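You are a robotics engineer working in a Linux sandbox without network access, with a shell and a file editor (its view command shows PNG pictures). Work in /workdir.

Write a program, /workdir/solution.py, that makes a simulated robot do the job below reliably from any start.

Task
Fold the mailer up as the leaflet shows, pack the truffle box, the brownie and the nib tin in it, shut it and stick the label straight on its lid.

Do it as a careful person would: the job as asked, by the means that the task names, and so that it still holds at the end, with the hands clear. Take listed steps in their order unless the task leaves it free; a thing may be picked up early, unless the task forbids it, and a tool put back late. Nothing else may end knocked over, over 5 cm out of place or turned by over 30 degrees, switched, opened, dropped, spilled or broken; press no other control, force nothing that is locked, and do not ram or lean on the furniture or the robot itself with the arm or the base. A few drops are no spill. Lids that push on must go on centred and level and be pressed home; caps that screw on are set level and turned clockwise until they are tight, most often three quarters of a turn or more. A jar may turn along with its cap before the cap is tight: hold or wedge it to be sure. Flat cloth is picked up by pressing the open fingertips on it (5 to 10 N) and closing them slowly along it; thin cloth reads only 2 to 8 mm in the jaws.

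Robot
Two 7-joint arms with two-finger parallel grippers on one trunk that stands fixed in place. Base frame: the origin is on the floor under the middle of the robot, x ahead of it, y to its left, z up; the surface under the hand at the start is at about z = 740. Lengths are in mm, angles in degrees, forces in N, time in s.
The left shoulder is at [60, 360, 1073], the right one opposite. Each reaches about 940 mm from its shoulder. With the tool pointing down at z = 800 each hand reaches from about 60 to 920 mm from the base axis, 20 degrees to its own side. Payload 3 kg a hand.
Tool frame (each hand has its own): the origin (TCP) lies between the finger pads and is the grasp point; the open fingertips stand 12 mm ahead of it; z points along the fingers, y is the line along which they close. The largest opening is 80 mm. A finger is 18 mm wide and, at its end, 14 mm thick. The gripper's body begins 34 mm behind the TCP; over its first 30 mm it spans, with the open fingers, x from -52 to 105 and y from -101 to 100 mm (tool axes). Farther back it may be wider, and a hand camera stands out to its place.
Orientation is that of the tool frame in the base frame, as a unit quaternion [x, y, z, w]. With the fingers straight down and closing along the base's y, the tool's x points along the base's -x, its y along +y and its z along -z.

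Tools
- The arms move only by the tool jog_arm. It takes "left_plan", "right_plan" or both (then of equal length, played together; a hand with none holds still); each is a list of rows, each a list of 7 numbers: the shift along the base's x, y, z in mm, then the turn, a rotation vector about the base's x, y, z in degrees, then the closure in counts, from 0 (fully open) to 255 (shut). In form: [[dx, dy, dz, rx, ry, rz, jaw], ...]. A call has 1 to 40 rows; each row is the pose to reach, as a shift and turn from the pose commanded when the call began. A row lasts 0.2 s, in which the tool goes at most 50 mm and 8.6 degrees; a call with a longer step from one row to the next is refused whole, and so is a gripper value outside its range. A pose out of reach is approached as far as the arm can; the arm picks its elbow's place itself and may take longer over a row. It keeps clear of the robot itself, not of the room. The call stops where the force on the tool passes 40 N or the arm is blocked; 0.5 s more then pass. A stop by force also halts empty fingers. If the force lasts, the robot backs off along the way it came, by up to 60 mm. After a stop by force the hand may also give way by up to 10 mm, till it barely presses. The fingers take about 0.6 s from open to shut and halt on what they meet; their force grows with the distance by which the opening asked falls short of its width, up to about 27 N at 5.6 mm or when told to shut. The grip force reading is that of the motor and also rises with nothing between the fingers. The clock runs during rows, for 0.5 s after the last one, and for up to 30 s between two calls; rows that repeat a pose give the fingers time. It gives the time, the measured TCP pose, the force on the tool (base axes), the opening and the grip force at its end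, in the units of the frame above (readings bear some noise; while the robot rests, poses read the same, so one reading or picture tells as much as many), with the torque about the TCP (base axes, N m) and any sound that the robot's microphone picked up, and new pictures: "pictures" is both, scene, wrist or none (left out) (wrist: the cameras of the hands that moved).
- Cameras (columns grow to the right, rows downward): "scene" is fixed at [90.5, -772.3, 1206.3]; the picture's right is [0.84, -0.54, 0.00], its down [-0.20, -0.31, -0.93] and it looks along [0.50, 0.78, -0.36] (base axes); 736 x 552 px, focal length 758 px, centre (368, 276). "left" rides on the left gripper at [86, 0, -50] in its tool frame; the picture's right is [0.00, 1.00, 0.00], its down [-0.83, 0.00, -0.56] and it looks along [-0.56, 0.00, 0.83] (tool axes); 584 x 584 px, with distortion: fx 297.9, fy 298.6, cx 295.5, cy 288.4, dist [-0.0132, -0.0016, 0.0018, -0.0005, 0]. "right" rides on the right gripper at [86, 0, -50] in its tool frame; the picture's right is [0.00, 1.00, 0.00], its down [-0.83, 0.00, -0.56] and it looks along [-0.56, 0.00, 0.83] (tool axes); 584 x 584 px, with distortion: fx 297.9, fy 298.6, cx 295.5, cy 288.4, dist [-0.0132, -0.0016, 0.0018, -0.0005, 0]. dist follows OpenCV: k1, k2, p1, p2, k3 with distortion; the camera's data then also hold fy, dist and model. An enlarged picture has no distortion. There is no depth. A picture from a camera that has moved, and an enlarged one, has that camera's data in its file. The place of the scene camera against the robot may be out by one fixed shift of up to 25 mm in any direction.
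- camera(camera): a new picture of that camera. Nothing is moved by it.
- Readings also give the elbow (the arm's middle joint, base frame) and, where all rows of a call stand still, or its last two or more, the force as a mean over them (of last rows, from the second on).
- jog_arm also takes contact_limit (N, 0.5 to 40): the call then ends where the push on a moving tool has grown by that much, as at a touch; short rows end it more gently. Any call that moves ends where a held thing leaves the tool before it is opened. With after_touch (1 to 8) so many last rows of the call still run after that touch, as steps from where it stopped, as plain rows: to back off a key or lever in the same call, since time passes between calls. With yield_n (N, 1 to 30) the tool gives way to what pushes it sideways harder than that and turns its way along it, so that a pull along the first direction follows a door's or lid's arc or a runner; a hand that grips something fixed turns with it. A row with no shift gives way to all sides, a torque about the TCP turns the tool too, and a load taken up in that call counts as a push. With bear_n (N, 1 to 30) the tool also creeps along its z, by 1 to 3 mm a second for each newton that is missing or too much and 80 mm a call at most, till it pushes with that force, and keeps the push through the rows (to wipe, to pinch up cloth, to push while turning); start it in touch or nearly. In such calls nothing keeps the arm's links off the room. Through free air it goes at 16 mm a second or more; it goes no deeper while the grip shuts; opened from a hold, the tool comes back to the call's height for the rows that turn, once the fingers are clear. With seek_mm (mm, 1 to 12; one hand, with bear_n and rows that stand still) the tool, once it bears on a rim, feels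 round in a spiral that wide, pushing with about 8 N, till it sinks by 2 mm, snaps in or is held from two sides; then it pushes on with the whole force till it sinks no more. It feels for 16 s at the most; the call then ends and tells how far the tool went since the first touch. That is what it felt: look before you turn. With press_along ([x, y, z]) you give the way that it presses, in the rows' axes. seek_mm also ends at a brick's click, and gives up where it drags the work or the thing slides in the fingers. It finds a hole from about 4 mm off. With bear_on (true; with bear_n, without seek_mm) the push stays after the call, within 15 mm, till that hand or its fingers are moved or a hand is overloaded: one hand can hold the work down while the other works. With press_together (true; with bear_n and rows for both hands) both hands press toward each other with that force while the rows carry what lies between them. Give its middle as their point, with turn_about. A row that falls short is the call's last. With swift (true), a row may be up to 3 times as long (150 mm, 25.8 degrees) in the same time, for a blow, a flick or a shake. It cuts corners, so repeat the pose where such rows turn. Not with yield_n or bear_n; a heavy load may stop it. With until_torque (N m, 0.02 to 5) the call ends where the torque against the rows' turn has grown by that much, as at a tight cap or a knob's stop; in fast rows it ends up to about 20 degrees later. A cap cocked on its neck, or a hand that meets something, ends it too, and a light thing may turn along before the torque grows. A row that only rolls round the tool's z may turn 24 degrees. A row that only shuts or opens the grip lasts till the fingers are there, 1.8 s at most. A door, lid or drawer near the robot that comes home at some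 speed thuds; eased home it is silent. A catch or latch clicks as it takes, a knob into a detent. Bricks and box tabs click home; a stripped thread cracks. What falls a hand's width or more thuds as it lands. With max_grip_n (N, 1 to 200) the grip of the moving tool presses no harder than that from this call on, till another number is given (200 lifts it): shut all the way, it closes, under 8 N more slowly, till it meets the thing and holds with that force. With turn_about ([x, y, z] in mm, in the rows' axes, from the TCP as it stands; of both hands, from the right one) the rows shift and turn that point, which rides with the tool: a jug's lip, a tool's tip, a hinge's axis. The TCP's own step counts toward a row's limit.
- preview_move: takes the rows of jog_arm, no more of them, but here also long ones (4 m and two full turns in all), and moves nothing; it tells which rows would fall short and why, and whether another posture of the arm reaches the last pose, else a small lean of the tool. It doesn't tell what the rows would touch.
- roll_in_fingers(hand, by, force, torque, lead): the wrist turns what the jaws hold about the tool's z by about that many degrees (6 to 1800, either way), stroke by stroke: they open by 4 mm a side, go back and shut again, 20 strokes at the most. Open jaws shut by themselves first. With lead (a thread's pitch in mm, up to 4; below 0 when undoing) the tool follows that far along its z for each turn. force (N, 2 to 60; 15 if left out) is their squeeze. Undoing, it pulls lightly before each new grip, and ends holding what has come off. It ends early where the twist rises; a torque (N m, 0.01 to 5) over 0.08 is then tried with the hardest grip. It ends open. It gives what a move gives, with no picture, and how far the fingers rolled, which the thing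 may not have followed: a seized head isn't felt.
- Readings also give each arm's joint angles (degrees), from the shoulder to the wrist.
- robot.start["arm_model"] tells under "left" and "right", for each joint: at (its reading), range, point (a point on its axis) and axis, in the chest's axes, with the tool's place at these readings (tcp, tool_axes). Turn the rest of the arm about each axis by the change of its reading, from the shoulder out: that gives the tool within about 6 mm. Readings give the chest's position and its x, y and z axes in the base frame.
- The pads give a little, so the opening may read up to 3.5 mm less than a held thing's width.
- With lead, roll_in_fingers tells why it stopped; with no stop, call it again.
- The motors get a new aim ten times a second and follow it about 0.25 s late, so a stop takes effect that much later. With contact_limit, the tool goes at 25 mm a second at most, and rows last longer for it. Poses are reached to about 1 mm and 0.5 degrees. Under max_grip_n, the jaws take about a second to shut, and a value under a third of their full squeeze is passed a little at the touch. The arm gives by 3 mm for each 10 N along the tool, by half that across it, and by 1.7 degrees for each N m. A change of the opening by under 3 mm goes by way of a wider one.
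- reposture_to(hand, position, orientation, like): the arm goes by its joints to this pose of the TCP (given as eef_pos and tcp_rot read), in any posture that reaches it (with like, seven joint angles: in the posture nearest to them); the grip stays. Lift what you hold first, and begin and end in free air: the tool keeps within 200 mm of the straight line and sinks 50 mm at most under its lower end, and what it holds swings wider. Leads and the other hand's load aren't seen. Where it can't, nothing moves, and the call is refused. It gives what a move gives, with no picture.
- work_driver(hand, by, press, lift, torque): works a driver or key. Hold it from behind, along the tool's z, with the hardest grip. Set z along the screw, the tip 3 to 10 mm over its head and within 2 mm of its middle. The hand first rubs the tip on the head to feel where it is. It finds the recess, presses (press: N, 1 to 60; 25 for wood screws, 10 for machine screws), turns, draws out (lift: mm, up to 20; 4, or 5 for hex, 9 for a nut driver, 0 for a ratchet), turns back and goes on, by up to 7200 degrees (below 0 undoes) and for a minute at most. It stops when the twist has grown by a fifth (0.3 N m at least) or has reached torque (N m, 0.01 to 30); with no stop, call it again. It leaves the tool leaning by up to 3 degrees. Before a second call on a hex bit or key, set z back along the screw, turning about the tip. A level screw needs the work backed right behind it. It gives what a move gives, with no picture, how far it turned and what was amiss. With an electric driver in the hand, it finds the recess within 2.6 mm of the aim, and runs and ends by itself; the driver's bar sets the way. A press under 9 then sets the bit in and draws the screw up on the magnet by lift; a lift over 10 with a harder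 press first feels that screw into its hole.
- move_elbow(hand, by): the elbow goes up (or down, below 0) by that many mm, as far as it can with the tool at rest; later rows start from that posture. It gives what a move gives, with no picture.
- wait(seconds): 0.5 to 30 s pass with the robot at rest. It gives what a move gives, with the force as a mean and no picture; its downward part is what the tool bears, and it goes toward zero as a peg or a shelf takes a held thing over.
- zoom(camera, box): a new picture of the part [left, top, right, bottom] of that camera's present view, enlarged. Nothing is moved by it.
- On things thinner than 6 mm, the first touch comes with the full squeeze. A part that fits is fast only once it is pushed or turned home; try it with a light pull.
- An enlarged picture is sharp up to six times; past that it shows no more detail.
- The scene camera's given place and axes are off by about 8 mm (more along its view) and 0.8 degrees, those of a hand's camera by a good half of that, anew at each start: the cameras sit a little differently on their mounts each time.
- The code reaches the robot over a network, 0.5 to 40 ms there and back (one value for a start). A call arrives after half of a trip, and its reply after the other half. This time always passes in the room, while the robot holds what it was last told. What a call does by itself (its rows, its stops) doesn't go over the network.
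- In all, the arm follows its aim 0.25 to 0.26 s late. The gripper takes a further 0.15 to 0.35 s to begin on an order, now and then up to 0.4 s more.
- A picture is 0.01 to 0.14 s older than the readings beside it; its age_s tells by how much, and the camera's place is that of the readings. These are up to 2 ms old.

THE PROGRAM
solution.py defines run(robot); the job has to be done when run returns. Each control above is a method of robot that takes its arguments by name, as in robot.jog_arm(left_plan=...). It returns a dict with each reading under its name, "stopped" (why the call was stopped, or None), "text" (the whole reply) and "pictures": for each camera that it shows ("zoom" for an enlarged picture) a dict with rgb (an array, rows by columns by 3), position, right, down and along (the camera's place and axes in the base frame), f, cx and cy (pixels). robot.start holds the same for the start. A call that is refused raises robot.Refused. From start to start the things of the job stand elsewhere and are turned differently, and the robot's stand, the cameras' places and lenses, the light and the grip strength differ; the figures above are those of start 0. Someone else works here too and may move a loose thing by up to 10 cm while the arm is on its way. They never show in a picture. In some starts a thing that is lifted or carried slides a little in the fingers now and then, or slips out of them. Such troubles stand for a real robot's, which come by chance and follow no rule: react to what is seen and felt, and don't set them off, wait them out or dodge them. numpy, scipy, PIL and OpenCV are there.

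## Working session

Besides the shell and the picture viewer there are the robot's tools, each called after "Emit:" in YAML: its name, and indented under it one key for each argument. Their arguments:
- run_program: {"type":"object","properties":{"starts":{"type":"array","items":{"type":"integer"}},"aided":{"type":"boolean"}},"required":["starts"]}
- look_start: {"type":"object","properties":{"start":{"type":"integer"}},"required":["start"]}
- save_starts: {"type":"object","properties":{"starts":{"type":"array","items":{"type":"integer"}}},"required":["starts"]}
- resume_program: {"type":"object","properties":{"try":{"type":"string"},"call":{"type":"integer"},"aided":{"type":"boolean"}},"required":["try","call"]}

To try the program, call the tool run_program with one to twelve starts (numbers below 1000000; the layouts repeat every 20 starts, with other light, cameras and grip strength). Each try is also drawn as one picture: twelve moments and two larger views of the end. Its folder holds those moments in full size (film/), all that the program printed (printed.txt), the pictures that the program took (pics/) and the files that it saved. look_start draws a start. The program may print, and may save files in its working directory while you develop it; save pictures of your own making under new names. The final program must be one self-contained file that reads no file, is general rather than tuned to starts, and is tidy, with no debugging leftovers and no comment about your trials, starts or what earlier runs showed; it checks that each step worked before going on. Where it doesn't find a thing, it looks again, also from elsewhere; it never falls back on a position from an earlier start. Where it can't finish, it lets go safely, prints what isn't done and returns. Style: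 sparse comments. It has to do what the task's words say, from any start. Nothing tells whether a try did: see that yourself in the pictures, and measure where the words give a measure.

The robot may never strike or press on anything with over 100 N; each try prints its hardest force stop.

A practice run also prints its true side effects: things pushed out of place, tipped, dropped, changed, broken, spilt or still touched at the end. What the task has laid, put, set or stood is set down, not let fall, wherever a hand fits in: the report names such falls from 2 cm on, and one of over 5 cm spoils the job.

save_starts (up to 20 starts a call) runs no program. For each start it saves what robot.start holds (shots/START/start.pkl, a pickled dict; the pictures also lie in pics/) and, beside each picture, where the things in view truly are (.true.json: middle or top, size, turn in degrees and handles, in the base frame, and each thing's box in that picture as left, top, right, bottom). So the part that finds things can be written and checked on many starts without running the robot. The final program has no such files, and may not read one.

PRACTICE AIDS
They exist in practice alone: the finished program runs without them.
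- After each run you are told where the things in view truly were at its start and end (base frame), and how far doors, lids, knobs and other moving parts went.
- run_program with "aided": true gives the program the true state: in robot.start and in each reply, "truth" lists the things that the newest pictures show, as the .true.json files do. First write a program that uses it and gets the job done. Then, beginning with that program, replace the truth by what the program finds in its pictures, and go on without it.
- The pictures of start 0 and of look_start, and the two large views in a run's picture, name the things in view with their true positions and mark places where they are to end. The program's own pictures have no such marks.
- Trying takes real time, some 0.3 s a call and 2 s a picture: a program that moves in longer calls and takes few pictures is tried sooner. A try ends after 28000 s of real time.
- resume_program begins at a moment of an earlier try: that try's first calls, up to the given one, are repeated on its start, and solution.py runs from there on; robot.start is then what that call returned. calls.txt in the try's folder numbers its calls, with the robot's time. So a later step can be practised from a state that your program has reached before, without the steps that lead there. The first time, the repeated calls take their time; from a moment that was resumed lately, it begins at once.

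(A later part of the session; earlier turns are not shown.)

```bash
cd /workdir; cat src/e_fold.py
```

```text
# ---------------------------------------------------------------- folding

DRAG_SPOTS = [(87, 122), (-85, 105), (-85, 30), (170, 30), (170, 100), (0, 110), (0, 180), (140, 60), (87, 50), (0, 50)]


class Crease:
    """A panel that lies along `outward` when flat and rises about a line through `point`."""

    def __init__(self, point, outward):
        self.point, self.outward = point, outward

    def along(self, angle):
        return self.outward * cos(angle) + UP * sin(angle)

    def at(self, angle, radius):
        return self.point + radius * self.along(angle)

    def push(self, angle, radius, R, width=0.):
        """The tool's place with its fingertips against the panel's outer face."""
        normal, corners = self.along(angle + 90), tip_corners(R, width) - TIP * R[:, 2]
        return tip_at(self.at(angle, radius) - normal * (1.5 + (corners @ normal).max()), R)


def side_view(hand, M, v=215, z=150):
    return at_ease(hand, M(0, v * SIDE[hand], z), M.R @ sideways(hand, 55))


def beside(b, hand, M, u, v=240, z=160, R=None):
    """A pose in the free air on the hand's own side of the mailer."""
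    return at_ease(hand, M(u, v * SIDE[hand], z), b.aim[hand][1] if R is None else R)


def park(b):
    """Lifts both hands over everything, to either side of the mailer; gives their views."""
    F = Frame(*b.box.state[:2], np.clip(wrap(b.box['yaw']), -20, 20))
    b.both({h: [(vec(*p[:2], max(p[2], TABLE + 290)),), side_view(h, F, 210, 290)] for h, (p, _) in b.aim.items()}, rest=1)
    return [b.view(h) for h in SIDE]


def between(first, last, step):
    return np.linspace(first, last, int(np.ceil(abs(last - first) / step)) + 1)


def square_up(b):
    """Slides the flat mailer to where both hands can work on it."""
    tools = [('left', (33, 0, 18), ry(48) @ DOWN), ('left', (0, 200, 15), sideways('left', 0, True)),
             ('right', (-125, 0, 13), DOWN), ('right', (235, -110, 15), rz(-10) @ sideways('right', 22)),
             ('right', (233, -142, 55), sideways('right', 42)), ('right', (228, -92, 35), sideways('right', 42))]
    goal = b.best_place(tools, (490, -10, 3))
    for stroke in range(8):
        M = b.box.frame
        slack = 1 + stroke / 4
        if np.linalg.norm(M.origin - goal.origin) < 9 * slack and abs(wrap(M.yaw - goal.yaw)) < 3 * slack:
            return
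        slide(b, drag_path(b, M, goal))
    raise Failed('the mailer does not slide into place')


def drag_path(b, M, goal):
    """The poses of the next stroke, along a bow that keeps clear of the other things."""
    gaps, points, t = b.room(), b.footprint(), np.linspace(0, 1, 25)[:, None]

    def path(turn, bow, t):
        yaw = M.yaw + turn * t
        middle = M(50, 0, 0)[:2] * (1 - t) + goal(50, 0, 0)[:2] * t + 4 * t * (1 - t) * bow
        return np.c_[middle - 50 * np.c_[cos(yaw), sin(yaw)], yaw]

    def cost(option):
        poses = path(*option, t)
        overhang = np.maximum(b.edge + 135 - poses[:, 0] - 50 * cos(poses[:, 2]), 0)
        return ((np.maximum(14 - gaps(points, poses), 0) ** 2 + overhang ** 2 / 4).mean()
                + (option[1] ** 2).sum() / 900 + abs(option[0]) / 4)

    turn = wrap(goal.yaw - M.yaw)
    turn, bow = min(((a, vec(x, y)) for a in (turn, turn - 360 * np.sign(turn))
                     for x in steps(105, 15) for y in steps(105, 15)), key=cost)
    return path(turn, bow, t / np.ceil(abs(turn) / 64 + 1e-6))


def drag_tools(b, poses):
    """Where each hand presses on the blank and how it stands, in the mailer's axes."""
    first, middle, last = (Frame(*poses[k]) for k in (0, len(poses) // 2, -1))
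    gaps = b.room()

    def options(s):
        for (u, v), e, roll in product(DRAG_SPOTS, (1, -1), (0, 40, -40)):
            spot, R = vec(u, v * e, 0), middle.R.T @ ry(12) @ rx(-14 * s) @ rz(roll) @ DOWN
            x = [F(*spot)[0] for F in (first, middle, last)]
            gap = gaps(HAND_POINTS @ R.T + spot + 15 * UP, poses).min()
            yield 6 * max(20 - gap, 0) + max(b.edge + 25 - min(x), 310 - min(x), max(x) - 690, 0) + abs(roll) / 4, spot, R

    def cost(pair):
        (a, p, _), (c, q, _) = pair
        span, across = np.linalg.norm(p - q), vec(*((F.R @ (p - q))[1] for F in (middle, first, last)))
        crowding = 3 * np.maximum(vec(215, 185, 185) - across, 0).sum() - 60 * across[0] / max(span, 1)
        return a + c + crowding + np.linalg.norm(p + q - (90, 0, 0)) / 20 + max(235 - span, span - 330, 0)

    return {h: option[1:] for h, option in zip(SIDE, min(product(options(1), options(-1)), key=cost))}


def slide(b, poses):
    frames, tools = [Frame(*pose) for pose in poses], drag_tools(b, poses)

    def at(hand, F, gap):
        spot, R = F(*tools[hand][0]), F.R @ tools[hand][1]
        return over_table(tip_at(spot, R), R, 0, gap), R, 0

    start = {h: at(h, frames[0], 160) for h in SIDE}
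    b.both({h: [((b.aim[h][0] + start[h][0]) / 2 + vec(0, 40 * s, 0), ry(12) @ rx(-14 * s) @ DOWN, 0), start[h]]
            for h, s in SIDE.items()}, rest=1)
    if np.linalg.norm(b.look(*SIDE).origin - frames[0].origin) > 15:
        return
    b.both({h: [at(h, frames[0], 60), (*at(h, frames[0], 6), 25)] for h in SIDE})
    b.both({h: [(None,)] for h in SIDE}, rest=4, bear_n=7.5, press_along=[0, 0, -1])
    sunk = {h: b.aim[h][0][2] - at(h, frames[0], 0)[0][2] for h in SIDE}
    length = max(np.linalg.norm(np.diff([F(*spot) for F in frames], axis=0), axis=1).sum() for spot, _ in tools.values())
    order = np.linspace(0, len(poses) - 1, int(length / 11) + 3)[1:]
    track = [Frame(*(np.interp(k, range(len(poses)), column) for column in poses.T)) for k in order]
    with tolerated('finish the stroke'):
        b.play({h: [at(h, F, sunk[h]) for F in track + track[-1:]] for h in SIDE})
    end = min(track, key=lambda F: sum(np.linalg.norm(at(h, F, 0)[0] - b.pose(h)[0]) for h in SIDE))
    b.box.state[:3] = *end.origin[:2], end.yaw
    b.both({h: [(*at(h, end, 40), 20), at(h, end, 160)] for h in SIDE}, rest=1)
    b.look(*SIDE, rough=True)


def lift_front(b, M):
    """Both fingertips push on the front edge and climb in turn, each while the other holds it up."""
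    hand, inward, opening = 'right', M.R[:, 0], 39
    half = opening / 2 + 14

    def pose(origin, u1, z1, u2, z2, lean=0):
        R = M.R @ rz(-np.degrees((u1 - u2) / 2 / half)) @ rx(np.degrees((z1 - z2) / 2 / half)) @ ry(-lean) @ DOWN
        return origin + inward * (u1 + u2) / 2 + UP * (z1 + z2) / 2 - R @ vec(-8.8, 0, TIP), R, opening

    def level(angle, lean):
        return (60 * (1 - cos(angle)) + 7 * sin(lean), 60 * sin(angle) - 7) * 2 + (lean,)

    last = (0, 0, -3.5, 0)
    p, R, _ = pose(M(-121.5, 0, .4), *last)
    b.skim(hand, p, R, opening)
    if not (b.feel(hand, inward, 14) and b.bear(hand, 8, 2, inward)):
        return False
    b.box.state[:2] += ((b.pose(hand)[0] - p) @ inward - 4.5) * inward[:2]
    for rows in ([(0, 3.5, -3, 0), (.4, 7, -3, 0), (.4, 7, .4, 0), (-3, 7, .4, 0)], [(-1.5, 7, 1.6, 7), level(20, 6)],
                 [level(26, 13), level(32, 20)], [level(40, 24), level(48, 28)], [level(56, 28), level(64, 28)]):
        origin, last = b.aim[hand][0] - pose(0, *last)[0], rows[-1]
        if not b.play({hand: [pose(origin, *row) for row in rows + rows[-1:]]},
                      bear_n=8 if last[1] < 42 else 6, press_along=list(inward)):
            return False
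        if np.linalg.norm(b.force(hand)) < 1.6:
            return False
    return True


def fold_front(b):
    box, M = b.box, b.box.frame
    holder, pusher = ry(48) @ DOWN, ry(-28) @ DOWN
    b.both({'left': [(M(60, 150, 150), M.R @ ry(30) @ DOWN, 80)],
            'right': [(*at_ease('right', M(-120, -130, 150), M.R @ DOWN), 39)]})
    for _ in range(8):
        b.both({'left': [(M(33, 0, 110), M.R @ holder)], 'right': [(M(-145, 0, 90), M.R @ DOWN)]}, rest=1)
        M = b.look(*SIDE)
        if box['front'] > 62:
            return b.go('right', (M(-135, -100, 130),), beside(b, 'right', M, -110, 220, 160, M.R @ DOWN))
        b.hold_down('left', M(33, 0, 0), M.R @ holder, pull=-.7 * M.R[:, 0])
        M = b.look_again('right')
        angle = box['front']
        if angle > 22:
            b.go('right', (M(-145, 0, 30), M.R @ pusher), step=15)
            push_front(b, M, M.R @ pusher, angle - 14)
        elif lift_front(b, M):
            push_front(b, b.box.frame, M.R @ pusher, 66)
        else:
            box.expect('front', 14, 10)
            b.go('right', (b.pose('right')[0] + M.R @ vec(-15, 0, 15),))
        b.let_go('left', 30)
    raise Failed('the front wall does not come up')


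def push_front(b, M, R, start):
    """Takes the wall far past upright, so that it springs back to about upright."""
    wall = Crease(M(-56.5, 0, 1.5), -M.R[:, 0])
    b.box.expect('front', 52, 16)
    b.go('right', *[(wall.push(a, np.interp(a, [70, 94], [55, 48]), R, 39), R) for a in between(start, 140, 8)], rest=10)
    b.go('right', *[(wall.push(a, 48, R, 39),) for a in between(126, 62, 16)], (M(-125, 0, 62),))


def lift_edge(b, crease, R, angle, stages):
    """Friction on the right fingertips carries the lid's edge up along its arc."""
    hand, radius, corners = 'right', 159, tip_corners(R)
    low = corners[corners[:, 2] < corners[:, 2].min() + .5]
    low = low[low @ crease.outward < (low @ crease.outward).min() + .5].mean(0)
    p = crease.at(angle, radius) + 6 * crease.outward - low
    p[2] = max(TABLE + .6 - low[2], p[2] - 14)
    b.skim(hand, p, R, 0)
    if not (b.feel(hand, -crease.outward, 16) and b.bear(hand, stages[0][1], 2, -crease.outward)):
        return False
    for goal, push in stages:
        if goal < angle + 3:
            continue
        p, rise = b.aim[hand][0], crease.at(goal, radius) - crease.at(angle, radius)
        borne = b.play({hand: [(p + rise * k, R, 0) for k in (.5, 1, 1)]},
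                       bear_n=push, press_along=list(-crease.along((goal + angle) / 2)))
        angle = goal
        if not borne or b.force(hand) @ crease.along(angle) < 1.8:
            return False
    return True


def lid_rise(box):
    return box['back'] + .62 * box['lid']


def raise_lid(b):
    """A first lift leaves the lid's edge a little off the table, where a second one gets a better hold."""
    box, M, hand = b.box, b.box.frame, 'right'
    tool = rz(-10) @ sideways(hand, 22)
    b.both({hand: [(*beside(b, hand, M, -40, z=200), 0), (M(170, -200, 170), M.R @ tool)],
            'left': [(M(-12, 35, 120), M.R @ ry(-12) @ DOWN, 80)]}, rest=1)
    M = b.look(*SIDE)
    for _ in range(7):
        angle = lid_rise(box)
        if angle > 17:
            return
        if not b.holding('left'):
            b.hold_down('left', M(-12, 35, 0), M.R @ ry(-12) @ DOWN, pull=.27 * M.R[:, 0])
            M = b.look_again(hand)
        back, R = Crease(M(56.5, -105, 1.5), M.R[:, 0]), M.R @ tool
        b.go(hand, (M(240, -120, 90), R))
        if angle < 2.5:
            lift_edge(b, back, R, 0, [(4, 8), (9, 8), (15, 7), (22, 6), (29, 5), (35, 5)])
            box.expect('back', 5, 4)
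        elif lift_edge(b, back, R, angle, [(12, 5), (22, 5), (34, 4), (46, 4), (56, 4)]):
            offset = b.aim[hand][0] - back.at(56, 159)
            b.go(hand, *[(offset + back.at(a, 159),) for a in (62, 68, 74)], rest=10)
            b.go(hand, *[(offset + back.at(a, 159),) for a in (66, 58, 50, 43)])
            box.expect('back', 25, 10)
        else:
            box.expect('back', 12, 10)
        b.go(hand, (b.aim[hand][0] + M.R @ vec(14, -5, 8),), (b.aim[hand][0] + M.R @ vec(20, -50, 30),),
             (M(170, -200, 170),), rest=1)
        box.expect('lid', 0, 2)
        M = b.look(hand, slack=3)
    raise Failed('the lid does not come up')


def fold_back(b):
    """Takes the back wall far past upright, so that it springs back to about upright."""
    raise_lid(b)
    box, M, hand = b.box, b.box.frame, 'right'
    if 'left' in b.pressing:
        b.let_go('left', 120)
    b.both({'left': [(*beside(b, 'left', M, -20, 200, 130, M.R @ sideways('left', 0, True)), 76)],
            hand: [(M(170, -200, 170), M.R @ sideways(hand, 42), 0)]}, step=30, rest=1)
    M = b.look(*SIDE)
    b.hold_down('left', M(0, 200, 0), M.R @ sideways('left', 0, True), 76)
    M = b.look_again(hand)
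    R, Q = M.R @ sideways(hand, 42), M.R @ rz(-10) @ ry(28) @ DOWN
    corner = min(tip_corners(R), key=lambda c: c @ M.R @ vec(1, 0, 1))

    def under(a):
        u, z = (165 * cos(a) + 1.5 / sin(a), 165 * sin(a) - 24) if a < 90 else (
            141 * cos(a) + 1.5 * sin(a), 141 * sin(a) - 1.5 * cos(a))
        return M(56.5 + u, -83, 1.5 + z) - corner, R

    def on(a, radius, k=1.):
        S = join(split(R, hand) * (1 - k) + split(Q, hand) * k)
        return Crease(M(56.5, min(-80 + 80 * k, -52), 1.5), M.R[:, 0]).push(a, radius, S), S

    first = np.clip(lid_rise(box) - 7, 11, 22)
    p = under(first)[0]
    b.go(hand, (p + M.R @ vec(8, -70, 45), R), (p + M.R @ vec(8, -50, 20),), (p,), step=25)
    box.expect('back', 70, 22)
    b.go(hand, *[under(a) for a in between(first + 6, 126, 7)])
    b.go(hand, *[on(127 + 7 * k, 140 - 15 * k, k) for k in np.linspace(0, 1, 15)[1:]])
    b.go(hand, *[on(a, radius) for a, radius in ((135, 105), (136, 85), (137, 68), (138, 58), (139, 48))])
    b.go(hand, *[on(a, 48) for a in np.linspace(143, 159, 5)], rest=1)
    b.call('wait', seconds=6)
    b.go(hand, on(140, 49), on(125, 54), (M(62, -52, 110), Q), (M(95, -60, 175), M.R @ rz(-10) @ ry(10) @ DOWN),
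         (M(95, -200, 200),), beside(b, hand, M, 40, 260, 200, M.R @ DOWN), step=25)
    b.let_go('left', 40)
    box.expect('front', box['front'], 6)
    for side in SIDE:
        box.expect(f'{side} back ear', -10, 9)
    b.both({hand: [side_view(hand, M, 240, 170)], 'left': [beside(b, 'left', M, 0, 215, 150)]}, rest=1)
    b.look(*SIDE)
    if box['back'] < 72:
        raise Failed('the back wall does not stay up')


def wall_grip(hand, M, up=0.):
    return M(-56.5, 66 * SIDE[hand], 47 + up), M.R @ sideways(hand, 18, True)


def take_hold(b, hand, goal):
    """One hand pinches the front wall, sets the mailer at the goal and presses it on the table."""
    box, M, s, other = b.box, b.box.frame, SIDE[hand], OTHER[hand]
    R = wall_grip(hand, M)[1]
    turned = bool(abs(split(b.aim[hand][1], hand)[3] - split(R, hand)[3]) > 30)
    b.both({hand: [(*beside(b, hand, M, -60, R=R), 50)] * turned + [(M(-56, 84 * s, 130), R, 50)],
            other: [beside(b, other, M, -40), (*side_view(other, M), 36)]}, rest=1)
    M = b.look(*SIDE)
    p, R = wall_grip(hand, M)
    sag = M.R[:, 0] * np.clip(-36 * cos(box['front']), -16, 0)
    b.go(hand, (M(-56.5, 75 * s, 90) + sag, R), (p + sag / 2,), (p, None, 0), rest=3)
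    b.take(hand, 'front wall', 1)
    box.expect('front', 90, 1.5)
    box.expect('back', box['back'], 5)
    b.go(other, side_view(other, M), rest=1)
    M = b.look_again(other)
    carry(b, hand, M, goal, side_view(other, goal))
    b.press(hand, 13)
    return b.look(other)


def carry(b, hand, M, goal, escort):
    n = int(max(np.linalg.norm(goal.origin - M.origin) / 15, abs(goal.yaw - M.yaw) / 3)) + 1
    path = b.rows(hand, [wall_grip(hand, M, 3)])
    path += [(*wall_grip(hand, Frame(*(M.origin + (goal.origin - M.origin) * k)[:2], M.yaw + wrap(goal.yaw - M.yaw) * k), 3), 0)
             for k in np.linspace(0, 1, n + 1)[1:]]
    b.box.state[:3] = *goal.origin[:2], goal.yaw
    b.play({hand: path + [(*wall_grip(hand, goal), 0)] * 2, OTHER[hand]: b.rows(OTHER[hand], [escort], 17)})


def release(b, hand):
    del b.load[hand]
    b.go(hand, (b.pose(hand)[0], None, 44), rest=2)
    b.shift(hand, 85 * UP)


def squeeze_flap(b, hand, spot, R, behind, dwell):
    """Sweeps a flap round its crease and flattens it on its panel; spot(d, r) is d ahead of the panel, r out."""
    def at(ahead, out, width=36):
        return tip_at(spot(ahead - width / 2 - 7, out), R), R, width

    for _ in range(3):
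        b.go(hand, at(-behind, 72), at(-behind, 33))
        b.go(hand, at(0, 33), at(14, 27), at(24, 13), at(26, 0), at(21, -14), step=8, rest=1)
        b.go(hand, (*at(11, -14, 5)[:2], 0, 3), rest=dwell)
        doubled = 3.2 < b.width(hand) < 12
        b.go(hand, (*at(25, -14), 4), rest=1)
        b.go(hand, at(25, 55), at(15, 72), step=15)
        if doubled:
            return
    raise Failed('a flap does not fold')


def ear_tool(hand, end):
    """At the back the hand is rolled a little, so that its camera stays behind the lid's wing."""
    R = sideways(hand, 65)
    return rotmat(9 * (end > 0) * np.cross(R[:, 0], (1, 0, 0))) @ R


def fold_ears(b, hand, M):
    s = SIDE[hand]
    for wall, end in (('front', -1), ('back', 1)):
        ear, R = f'{hand} {wall} ear', M.R @ ear_tool(hand, end)
        if ear in b.done:
            continue
        if b.aim[hand][0][2] > TABLE + 70:
            b.go(hand, (tip_at(M(end * 100, 175 * s, 90), R), R, 36))
        b.box.expect(ear, 45, 22)
        squeeze_flap(b, hand, lambda d, r: M(end * (59.5 - d), (94.7 + r) * s, 32 + end), R, 28 + 4 * end, 5 + 3 * end)
        b.box.expect(ear, 90, 3)
        b.box.expect('back', b.box['back'], 5)
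        b.done.add(ear)
    if b.aim[hand][0][2] < TABLE + 70:
        b.go(hand, (b.aim[hand][0] + M.R @ vec(-30, 0, 50), M.R @ sideways(hand, 60)))


def raise_flap(b, hand):
    """The holding hand rocks the mailer so that a finger gets under the side flap."""
    box, M, s, other = b.box, b.box.frame, SIDE[hand], OTHER[hand]
    far = 99.5 if f'{other} wall' in b.done else 226

    def at(v, z):
        R = M.R @ sideways(hand, 45)
        return tip_at(M(-36, v * s, z), R), R, 0

    def rocked(height):
        (p, R), pivot = wall_grip(other, M), M(0, -far * s, 0)
        Q = M.R @ rx(s * np.degrees(height / (226 + far))) @ M.R.T
        return pivot + Q @ (p - pivot) + 2 * UP, Q @ R

    b.go(hand, at(225, 90), at(247, 70), rest=1)
    M = b.look(hand, slack=3)
    b.go(hand, at(247, 14))
    b.go(other, rocked(56), step=8, turn=2.5, rest=1)
    b.go(hand, at(211, 14), step=15)
    box.expect(f'{hand} outer', 30, 14)
    b.play({other: b.rows(other, [rocked(0)], 6, 2), hand: b.rows(hand, [at(205, 20)], 2)})
    b.press(other, 13)
    arc = [at(98 + 108 * cos(a) + 6 * sin(a), 108 * sin(a)) for a in range(22, 83, 10)]
    b.go(hand, *arc)
    b.go(hand, *arc[-2:1:-1], at(215, 75), at(225, 130), rest=1)
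    for hinge in ('top', 'inner'):
        box.expect(f'{hand} {hinge}', 1.5, 2)
    b.look(hand, slack=3)
    if box[f'{hand} outer'] < 22:
        raise Failed('the side flap does not come up')


def roll_wall(b, hand, M):
    """With the jaws across the wall, one finger stands the flap up and rolls it over the ears."""
    s, R = SIDE[hand], M.R @ DOWN

    def at(v, z):
        return M(-6, (v + 38) * s, z + TIP), R, 48

    b.go(hand, at(220, 130), at(212, 62))
    for hinge, angle in (('outer', 80), ('top', 60), ('inner', 60)):
        b.box.expect(f'{hand} {hinge}', angle, 20)
    b.go(hand, at(195, 64), at(165, 86), at(135, 98), at(100, 102), step=12)
    b.go(hand, *[at(98.5 - 48 * sin(a), 66 + 40 * cos(a)) for a in range(15, 91, 15)], step=12)
    b.go(hand, at(43, 50), at(43, 23), step=8)


def seat_tabs(b, hand, M):
    """The jaws bring the two tabs over their slots and the palm presses them home."""
    def at(width, z=23):
        return M(-6, (np.clip(97 + width / 4, 99.7, 104) - max(width + 1, 9.6) / 2) * SIDE[hand], z + TIP), M.R @ DOWN, width

    b.go(hand, at(34), at(34), at(22), at(22), at(12), at(0), rest=5)
    for _ in range(3):
        b.bear(hand, 12, 5, max_grip_n=5)
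        for grip in (4, 3, 2):
            b.bear(hand, 24, 6, max_grip_n=grip)
            if b.clicks >= 2:
                break
        b.sync(hand)
        b.go(hand, (None, None, 15), rest=2, max_grip_n=200)
        b.sync(hand)
        b.bear(hand, 24, 6)
        if b.clicks >= 2:
            b.done.add(f'{hand} wall')
            b.clicks = 0
            for hinge in ('outer', 'top', 'inner'):
                b.box.expect(f'{hand} {hinge}', 90, .5)
            break
        b.go(hand, at(15, 22), at(15, 22), at(0, 22), rest=5)
    b.go(hand, at(19, 40), at(19, 80), (M(-12, 150 * SIDE[hand], 115),), beside(b, hand, M, -30, 220, 150), step=25)
    if f'{hand} wall' not in b.done:
        raise Failed('the tabs do not click into their slots')


def side_place(b, hand):
    s, other = SIDE[hand], OTHER[hand]
    tools = [(other, (-56.5, -v * s, z), sideways(other, 18, True)) for v, z in ((66, 47), (84, 130))]
    tools += [(hand, (u, v * s, 37), ear_tool(hand, u))
              for u, v in ((-108, 178), (-108, 139), (-58, 92), (116, 178), (116, 139), (85, 125), (58, 92))]
    tools += [(hand, (-36, v * s, z), sideways(hand, 45)) for v, z in ((255, 23), (220, 23), (234, 130))]
    tools += [(hand, (-6, v * s, z), DOWN) for v, z in ((250, 74), (258, 142), (82, 30))]
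    return b.best_place(tools, (480, -30 * s, 0))


def fold_side(b, hand):
    box, other = b.box, OTHER[hand]
    if f'{hand} wall' not in b.done:
        fold_ears(b, hand, take_hold(b, other, side_place(b, hand)))
        if box[f'{hand} outer'] < 22:
            raise_flap(b, hand)
        roll_wall(b, hand, box.frame)
        seat_tabs(b, hand, box.frame)
    box.expect('back', 90, 2)
    box.expect('lid', box['lid'], 5)
    if f'{other} wall' in b.done:
        goal = packing_place(b)
        if other in b.load:
            carry(b, other, box.frame, goal, beside(b, hand, goal, -30, 250))
        else:
            take_hold(b, other, goal)
    if other in b.load:
        release(b, other)
```

```bash
cd /workdir; cat src/f_pack.py; cat src/g_main.py
```

```text
# ---------------------------------------------------------------- packing, shutting, labelling

# width, height of the grip over the thing's foot, its place across the box, grip force
PACKING = {'brownie': (34, 19, 1, 7), 'truffle box': (40, 34, 46, 12), 'nib tin': (45, 22, -45, 12)}
CORNERS = [(56, 138), (-56, 98)]
LABEL_TOOL = rz(-12) @ rx(54) @ DOWN


def packing_place(b):
    tools = [(h, (u, v * s, z), sideways(h, lean)) for h, s in SIDE.items() for u, v, z, lean in
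             ((-5, 107, 73, 84), (-5, 187, 100, 84), (116, 162, 92, 78), (116, 128, 92, 78), (58, 90, 92, 78))]
    return b.best_place(tools, (470, 10, 0), [(u, v, t.state[:2], 150) for t in b.unpacked() for u, v in CORNERS])


def lane(b, p, near, far):
    """The left hand's way from the mailer's front round its lid towards a point, between two heights."""
    M = b.box.frame
    u, v, _ = M.local(p)
    return [beside(b, 'left', M, -45, 265, near, M.R @ DOWN), beside(b, 'left', M, u, max(v, 265), far, M.R @ DOWN)]


def grip_frame(b, thing):
    """How the hand stands over a thing; in the mailer it has to keep off the lid."""
    M, long = b.box.frame, thing.name != 'nib tin'
    if not within(M, thing):
        return Frame(*thing.state[:2], long * (wrap(thing['yaw'] + 20, 180) - 20))
    u, v, _ = M.local(thing.frame.origin)
    return Frame(*M(min(u, 4), v, 0)[:2], M.yaw + long * np.clip(wrap(thing['yaw'] - M.yaw, 180), -8, 8))


def seen(thing, views, share=.4):
    """Whether the thing is about where it was; its place is brought up to date."""
    before = thing.state.copy()
    thing.slack[:] = 10, 10, 10 * (thing.name != 'nib tin'), 0, 0
    if thing.fit(views, (20, 14, 8, 5, 3, 3))[0] > share and np.linalg.norm(thing.state[:2] - before[:2]) < 20:
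        return True
    thing.state = before
    return False


def seek(b, thing):
    views = [b.view('left')] + park(b)
    b.find(thing, views, share=.2)
    on_board = np.all(np.abs(b.board.frame.local(thing.frame.origin))[:2] < (130, 70))
    thing.expect('z', 3 if within(b.box.frame, thing) else 12 * on_board, 0)
    b.look(views=park(b))


def make_room(b, thing):
    """Moves the mailer off a thing that lies too close for the hand."""
    M = b.box.frame
    if not within(M, thing) and min(np.linalg.norm(M(u, v, 0)[:2] - thing.state[:2]) for u, v in CORNERS) < 120:
        take_hold(b, 'right', packing_place(b))
        release(b, 'right')


def pick_up(b, thing):
    hand = 'left'
    width, grip, _, force = PACKING[thing.name]
    for _ in range(4):
        make_room(b, thing)
        b.both({hand: lane(b, thing.frame.origin, 130, 135), 'right': [(*side_view('right', b.box.frame, 275, 170), 80)]})
        for height in (140, thing['z'] + grip + 50):
            F = grip_frame(b, thing)
            b.go(hand, (F(-5, 0, height), F.R @ DOWN, 80), rest=1)
            if not seen(thing, [b.view(hand)]):
                seek(b, thing)
                break
        else:
            break
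    else:
        raise Failed(f'the {thing.name} is not seen clearly')
    F = grip_frame(b, thing)
    p = F(-5, 0, thing['z'] + grip)
    b.go(hand, (p + 40 * UP, F.R @ DOWN, width + 22), rest=2)
    if not b.go(hand, (p,), step=5, rest=1, contact_limit=5):
        raise Failed(f'the fingers do not get round the {thing.name}')
    b.go(hand, (None, None, width + 4), rest=1, max_grip_n=force)
    b.go(hand, (None, None, 0), rest=7)
    b.take(hand, thing.name, width - 14)
    b.go(hand, (p + 15 * UP, None, None, 8), (F(-5, 0, grip + 58),), step=20)


def set_down(b, thing):
    hand, M = 'left', b.box.frame
    width, grip, v = PACKING[thing.name][:3]
    p = b.aim[hand][0]
    near = abs(M.local(p)[1]) < 135 and M.local(p)[0] < 20
    way = [(vec(*p[:2], TABLE + grip + 75),)] if near else lane(b, p, grip + 72, grip + 58)[::-1]
    b.both({hand: [*way, (M(-25, v, grip + 76), M.R @ DOWN)], 'right': [side_view('right', M, 275, 170)]}, step=30, rest=1)
    M = b.look_again('right')
    p, held = b.pose(hand)[0], vec(-5, 0, grip)
    thing.state[:] = *(p - M.R @ held)[:2], M.yaw, p[2] - held[2] - TABLE, 0
    thing.slack[:] = 5, 5, 2 * (thing.name != 'nib tin'), 4, 6
    if thing.fit([b.view(hand), b.view('right')], (20, 12, 8, 5, 3))[0] > .35:
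        held = (p - thing.frame(0, 0, thing['z'])) @ M.R
    u, z = np.clip(4 + held[0], -14, -1), max(4 + held[2], 19.5 + TIP, (22.5 + TIP) * (thing.name != 'brownie'))
    thing.state[:] = *M(u - held[0], v, 0)[:2], M.yaw, 3, 0
    b.go(hand, (M(u, v, grip + 72), M.R @ DOWN), rest=1)
    b.go(hand, (M(u, v, z),), step=5, rest=1, contact_limit=4)
    if M.local(b.pose(hand)[0])[2] > z + 12:
        raise Failed(f'the {thing.name} does not go in')
    del b.load[hand]
    b.go(hand, (None, None, width + 7), rest=5)
    b.go(hand, (M(u, v, 95),), (M(-8, v, 135), None, 80), step=25, rest=1, max_grip_n=200)
    there = seen(thing, [b.view(hand)], .3)
    if not (there and within(b.look('right'), thing)):
        raise Failed(f'the {thing.name} is not seen in the mailer')
    b.go(hand, beside(b, hand, M, -45, 200, 135))


def pack(b, thing):
    if 'left' not in b.load:
        pick_up(b, thing)
    set_down(b, thing)


def hold_rim(b, hand, M):
    s, R = SIDE[hand], M.R @ sideways(hand, 84)
    corner = R @ vec(-8.8, 0, TIP)
    b.go(hand, (M(-5, 175 * s, 100) - corner, R, 56), (M(-5, 135 * s, 73) - corner,),
         (M(-5, 95.5 * s, 69) - corner, None, None, 12))
    b.press(hand, 20)


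def leave_rim(b, hand, M):
    p = b.pose(hand)[0]
    b.go(hand, (p + M.R @ vec(0, 2 * SIDE[hand], 16), None, None, 8), (p + M.R @ vec(0, 90 * SIDE[hand], 30),), step=25)


def fold_wing(b, hand, M):
    wing = f'{hand} wing'
    if wing not in b.done:
        squeeze_flap(b, hand, lambda d, r: M(56.5 - d, (87 + r * (.88 if r > 0 else 1)) * SIDE[hand], 89),
                     M.R @ sideways(hand, 78), 30, 5)
        b.box.expect(wing, 94, 3)
        b.done.add(wing)


def lid_way(lean):
    return vec(-sin(lean), 0, cos(lean))


def tuck_crease(lean):
    return vec(56.5, 0, 62.5) + 109.5 * lid_way(lean)


def fold_tuck(b, M):
    box, hand = b.box, 'right'

    def at(lean, fold, v=70, width=0):
        Q = ry(-lean - fold)
        return M(*(tuck_crease(lean) + Q @ vec(0, -v, 41 + (v - 70) * .2))), M.R @ Q @ sideways(hand, 77), width

    box.expect('lid', box['lid'], 5)
    b.go(hand, (M(20, -210, 170),), at(box['back'] + box['lid'] - 90, box['tuck'], 160, 50), rest=1)
    b.look(hand, slack=1.5)
    lean, fold = box['back'] + box['lid'] - 90, box['tuck']
    b.go(hand, at(lean, fold, 70, 50), step=20)
    b.go(hand, at(lean, fold), rest=3)
    if b.width(hand) < 1:
        raise Failed('the tuck flap was missed')
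    box.expect('tuck', 59, 12)
    b.go(hand, *[at(lean - a / 10, a) for a in between(fold + 5, 114, 4.7)], rest=1)
    b.call('wait', seconds=5)
    b.go(hand, *[at(lean - (a - 60) / 6, a) for a in between(114, 62, 7)])
    b.go(hand, at(lean, 62, 70, 22), rest=2)
    b.go(hand, at(lean, 62, 160, 22), (M(40, -220, 170), M.R @ sideways(hand, 70)), step=25, rest=1)
    b.look(hand, slack=1.5)
    if box['tuck'] < 45:
        raise Failed('the tuck flap does not stay bent')


def close_lid(b, M):
    """One finger rides behind the lid and one on the tuck flap, which they steer in behind the front wall."""
    hand, R = 'right', M.R @ sideways('right', 0, True)

    def behind(lean, back, width=56):
        p = tuck_crease(lean) - back * lid_way(lean) + 1.5 * lid_way(lean - 90)
        return M(*(p + vec(-width / 2, -20, TIP))), R, width

    def roof(lean, fold):
        span = vec(-56, 0, 0) - 1.5 * (lid_way(lean + fold - 90) - lid_way(lean - 90))
        return behind(lean, np.linalg.solve(np.c_[lid_way(lean), lid_way(lean + fold)][::2], span[::2])[0])

    b.go(hand, (*beside(b, hand, M, 20, 250, 200, M.R @ sideways(hand, 30)), 80), beside(b, hand, M, 30, 230, 260, R),
         (behind(-12, 8, 80)[0] + 75 * UP,))
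    b.box.expect('lid', 50, 25)
    b.go(hand, *[behind(a, np.interp(a, [10, 50], [8, 14]), 80) for a in range(-12, 51, 4)], step=20)
    b.go(hand, *[behind(50, 14, width) for width in (74, 68, 62, 56, 56)])
    marks = np.array([(50, 56), (51, 75), (52, 90), (54, 105), (55, 114), (60, 114), (67, 109)])
    for first, last in zip(marks, marks[1:]):
        b.go(hand, *[roof(*mark) for mark in np.linspace(first, last, int((np.abs(last - first) / (2, 4)).max()) + 2)[1:]])
    b.go(hand, *[behind(*mark) for mark in ((69, 50), (71, 42), (74, 34), (78, 28), (82, 25))])
    b.go(hand, *[behind(a, 24) for a in (84, 86, 88)])
    b.press(hand, 10)
    b.call('wait', seconds=3)
    b.go(hand, (b.aim[hand][0] + 20 * UP, None, None, 8), (M(-10, -40, 190),))


def shut(b):
    box, M = b.box, b.box.frame
    b.both({h: [beside(b, h, M, -40), (*side_view(h, M), 56)] for h in SIDE}, rest=1)
    M = b.look(*SIDE)
    if 'left wing' not in b.done:
        hold_rim(b, 'right', M)
        M = b.look_again('left')
        fold_wing(b, 'left', M)
    hold_rim(b, 'left', M)
    if 'right' in b.pressing:
        leave_rim(b, 'right', M)
    else:
        M = b.look_again('right')
    if box['tuck'] < 45:
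        fold_tuck(b, M)
    if 'right wing' not in b.done:
        b.go('right', (M(70, -190, 105),))
        fold_wing(b, 'right', box.frame)
    close_lid(b, box.frame)
    leave_rim(b, 'left', M)
    b.go('left', side_view('left', M), rest=1)
    box.expect('lid', 90, 20)
    box.expect('tuck', 89, 3)
    b.look(*SIDE)
    if box['lid'] + box['back'] < 168:
        raise Failed('the lid does not stay shut')
    for hinge in ('back', 'lid'):
        box.expect(hinge, 90, 1)


def peel_label(b):
    label, hand = b.label, 'right'
    for _ in range(4):
        L = label.frame
        b.go(hand, (vec(*b.aim[hand][0][:2], TABLE + 200),), (L(0, 0, 190), L.R @ DOWN, 80), rest=1)
        view = b.view(hand)
        if label.fit([view], (20, 14, 8, 5, 3, 3))[0] > .6 and np.linalg.norm(label.frame.origin - L.origin) < 20:
            break
        views = [view] + park(b)
        b.find(label, views, b.leaflet)
        place_feeder(b, views)
        park(b)
    else:
        raise Failed('the label is not seen clearly')
    L = label.frame
    b.go(hand, (L(-60, -120, 150), L.R @ rx(30) @ DOWN), (L(-42, -70, 98), L.R @ LABEL_TOOL, 26), (L(-37, -48, 87),))
    b.go(hand, (L(-33, -27, 80),), step=5, rest=1)
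    b.go(hand, (None, None, 0), rest=4)
    b.take(hand, 'label', -1)
    b.go(hand, (L(-40, -24, 93),), (L(-110, -21, 103),), step=6)
    b.go(hand, (L(-130, -20, 160),))


def label_tool(F, z):
    """The right hand's pose with the label's far corner so high over the lid."""
    return F(*(vec(40, 8, 63.5 + z) + rz(-12) @ rx(-36) @ rz(12) @ vec(-73, -55, 0))), F.R @ LABEL_TOOL


def aim_label(b):
    """Shows the held label to the left camera, before the lid; gives the frame that lays it straight."""
    M = b.box.frame
    F = Frame(*M(0, 50, 0)[:2], M.yaw)
    b.go('right', label_tool(M, 70), label_tool(F, 20), rest=1)
    M, usual = b.look_again('left'), vec(-2, -13.5, 102)
    label, views = make_block('label', pale, 80, 56, .5, usual[2], rz(-12)[:, 0]), [b.view('left')]
    label.state[:], label.slack[:] = (*F(*usual)[:2], F.yaw + 7, usual[2], -38), (5, 4, 6, 2, 2)
    share, size = label.fit(views, (10, 7, 5, 3, 3))
    if share < .3 or size < 12:
        del b.load['right']
        raise Failed('the label is not seen in the fingers')
    off = np.clip(F.local(label.frame.origin) - usual - (6, 1.5, 0), -8, 8)
    return Frame(*M(*-off)[:2], M.yaw + np.clip(5 - wrap(label['yaw'] - F.yaw), -10, 10))


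def stick_label(b):
    """The right hand lays the label's far corner on the lid, where a left finger pins it before the jaws open."""
    M, tool = b.box.frame, rz(-30) @ sideways('left', 24, True)
    if 'right' not in b.load:
        peel_label(b)
    b.go('left', (*at_ease('left', M(24, 200, 215), M.R @ tool), 0), rest=1)
    b.look('left')
    F, M = aim_label(b), b.box.frame
    corners = tip_corners(M.R @ tool)
    corner = corners[corners[:, 2] < corners[:, 2].min() + .5].mean(0)

    def finger(z, v=-4):
        return M(26, v, 63 + z) - corner, M.R @ tool, 0

    b.both({'right': [label_tool(F, 14)], 'left': [finger(40, 60)]}, rest=1)
    b.both({'right': [label_tool(F, 0)], 'left': [finger(14)]}, step=5, rest=1)
    b.go('left', finger(3), step=3, rest=1)
    del b.load['right']
    b.done.add('label')
    b.both({'right': [(None, None, 16), (None, None, 28), (label_tool(F, -2)[0], None, 38)],
            'left': [finger(0), finger(-2)]}, step=1.5, rest=2)
    b.bear('left', 8, 5)
    b.shift('right', M.R @ vec(0, -35, 3), step=4)
    b.go('right', (b.aim['right'][0] + M.R @ vec(-20, -90, 80),), side_view('right', M, 260, 170))
    b.let_go('left', 60)


def smooth_label(b):
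    label, M = b.label, b.box.frame
    b.both({'left': [(M(20, 0, 170), M.R @ DOWN, 22)], 'right': [side_view('right', M, 275, 170)]}, rest=1)
    M = b.look(*SIDE)
    label.colour, label.state[:], label.slack[:] = pale, (*M(0, -20, 0)[:2], M.yaw, 62, 0), (8, 8, 5, 1.5, 2)
    views = [b.view(h) for h in SIDE]
    label.scan(label.scorer(views), x=steps(12, 4), y=steps(12, 4), yaw=steps(10, 5))
    if label.fit(views)[0] < .35:
        raise Failed('the label is not seen on the lid')
    L = label.frame
    for u in (29, 10, -10, -29):
        b.go('left', (L(u, 0, 72 + TIP), L.R @ DOWN), (L(u, 0, 65.5 + u / 30 + TIP), None, None, 6))
        b.bear('left', 5, 6)
        b.go('left', (b.pose('left')[0] + 10 * UP,))
    b.go('left', (M(0, 60, 200),), beside(b, 'left', M, -20, 230, 220))
    if abs(wrap(L.yaw - M.yaw, 180)) > 6:
        print('The label sits askew.')


# ---------------------------------------------------------------- the job

def clear_hands(b):
    """Lets go of the mailer, backs out along the fingers and looks at it from above."""
    for hand in SIDE:
        p, R = b.aim[hand] = b.pose(hand)
        if b.load.get(hand, [None])[0] == 'front wall':
            del b.load[hand]
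        with tolerated(f'back the {hand} hand out'):
            if hand not in b.load:
                b.go(hand, (None, None, min(b.width(hand) + 14, 80)), rest=4)
                b.go(hand, (None,), max_grip_n=200)
            if p[2] < TABLE + 240:
                b.go(hand, (p + 8 * UP - 10 * R[:, 2], None, None, 6), at_ease(hand, p + 30 * UP - 80 * R[:, 2], R), step=20)
    if b.edge:
        with tolerated('look at the mailer'):
            b.look(views=park(b), rough=True)


def put_back(b):
    """Sets what is still in a hand down where it came from."""
    for hand, (name, _, (p, R)) in list(b.load.items()):
        with tolerated(f'put the {name} back'):
            b.go(hand, (vec(*p[:2], TABLE + 290), R), (p + 50 * UP,))
            b.go(hand, (p,), step=5, contact_limit=4)
            del b.load[hand]
            clear_hands(b)


def stages(b):
    return [('find the things', lambda: survey(b)),
            ('square up the mailer', lambda: square_up(b)),
            ('fold the front wall', lambda: fold_front(b)),
            ('fold the back wall', lambda: fold_back(b)),
            ('fold the left side', lambda: fold_side(b, 'left')),
            ('fold the right side', lambda: fold_side(b, 'right')),
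            *((f'pack the {thing.name}', lambda thing=thing: pack(b, thing)) for thing in b.goods),
            ('shut the mailer', lambda: shut(b)),
            ('stick the label on', lambda: 'label' in b.done or stick_label(b)),
            ('press the label down', lambda: smooth_label(b))]


def run(robot):
    b = Job(robot)
    work(b, stages(b))


def work(b, todo):
    while todo:
        what, stage = todo[0]
        for _ in range(4):
            try:
                stage()
                break
            except Failed as trouble:
                print(f'Trouble while trying to {what}: {trouble}')
                clear_hands(b)
        else:
            put_back(b)
            print('Not done: ' + ', '.join(what for what, _ in todo) + '.')
            return
        todo.pop(0)
    print('Done.')
```

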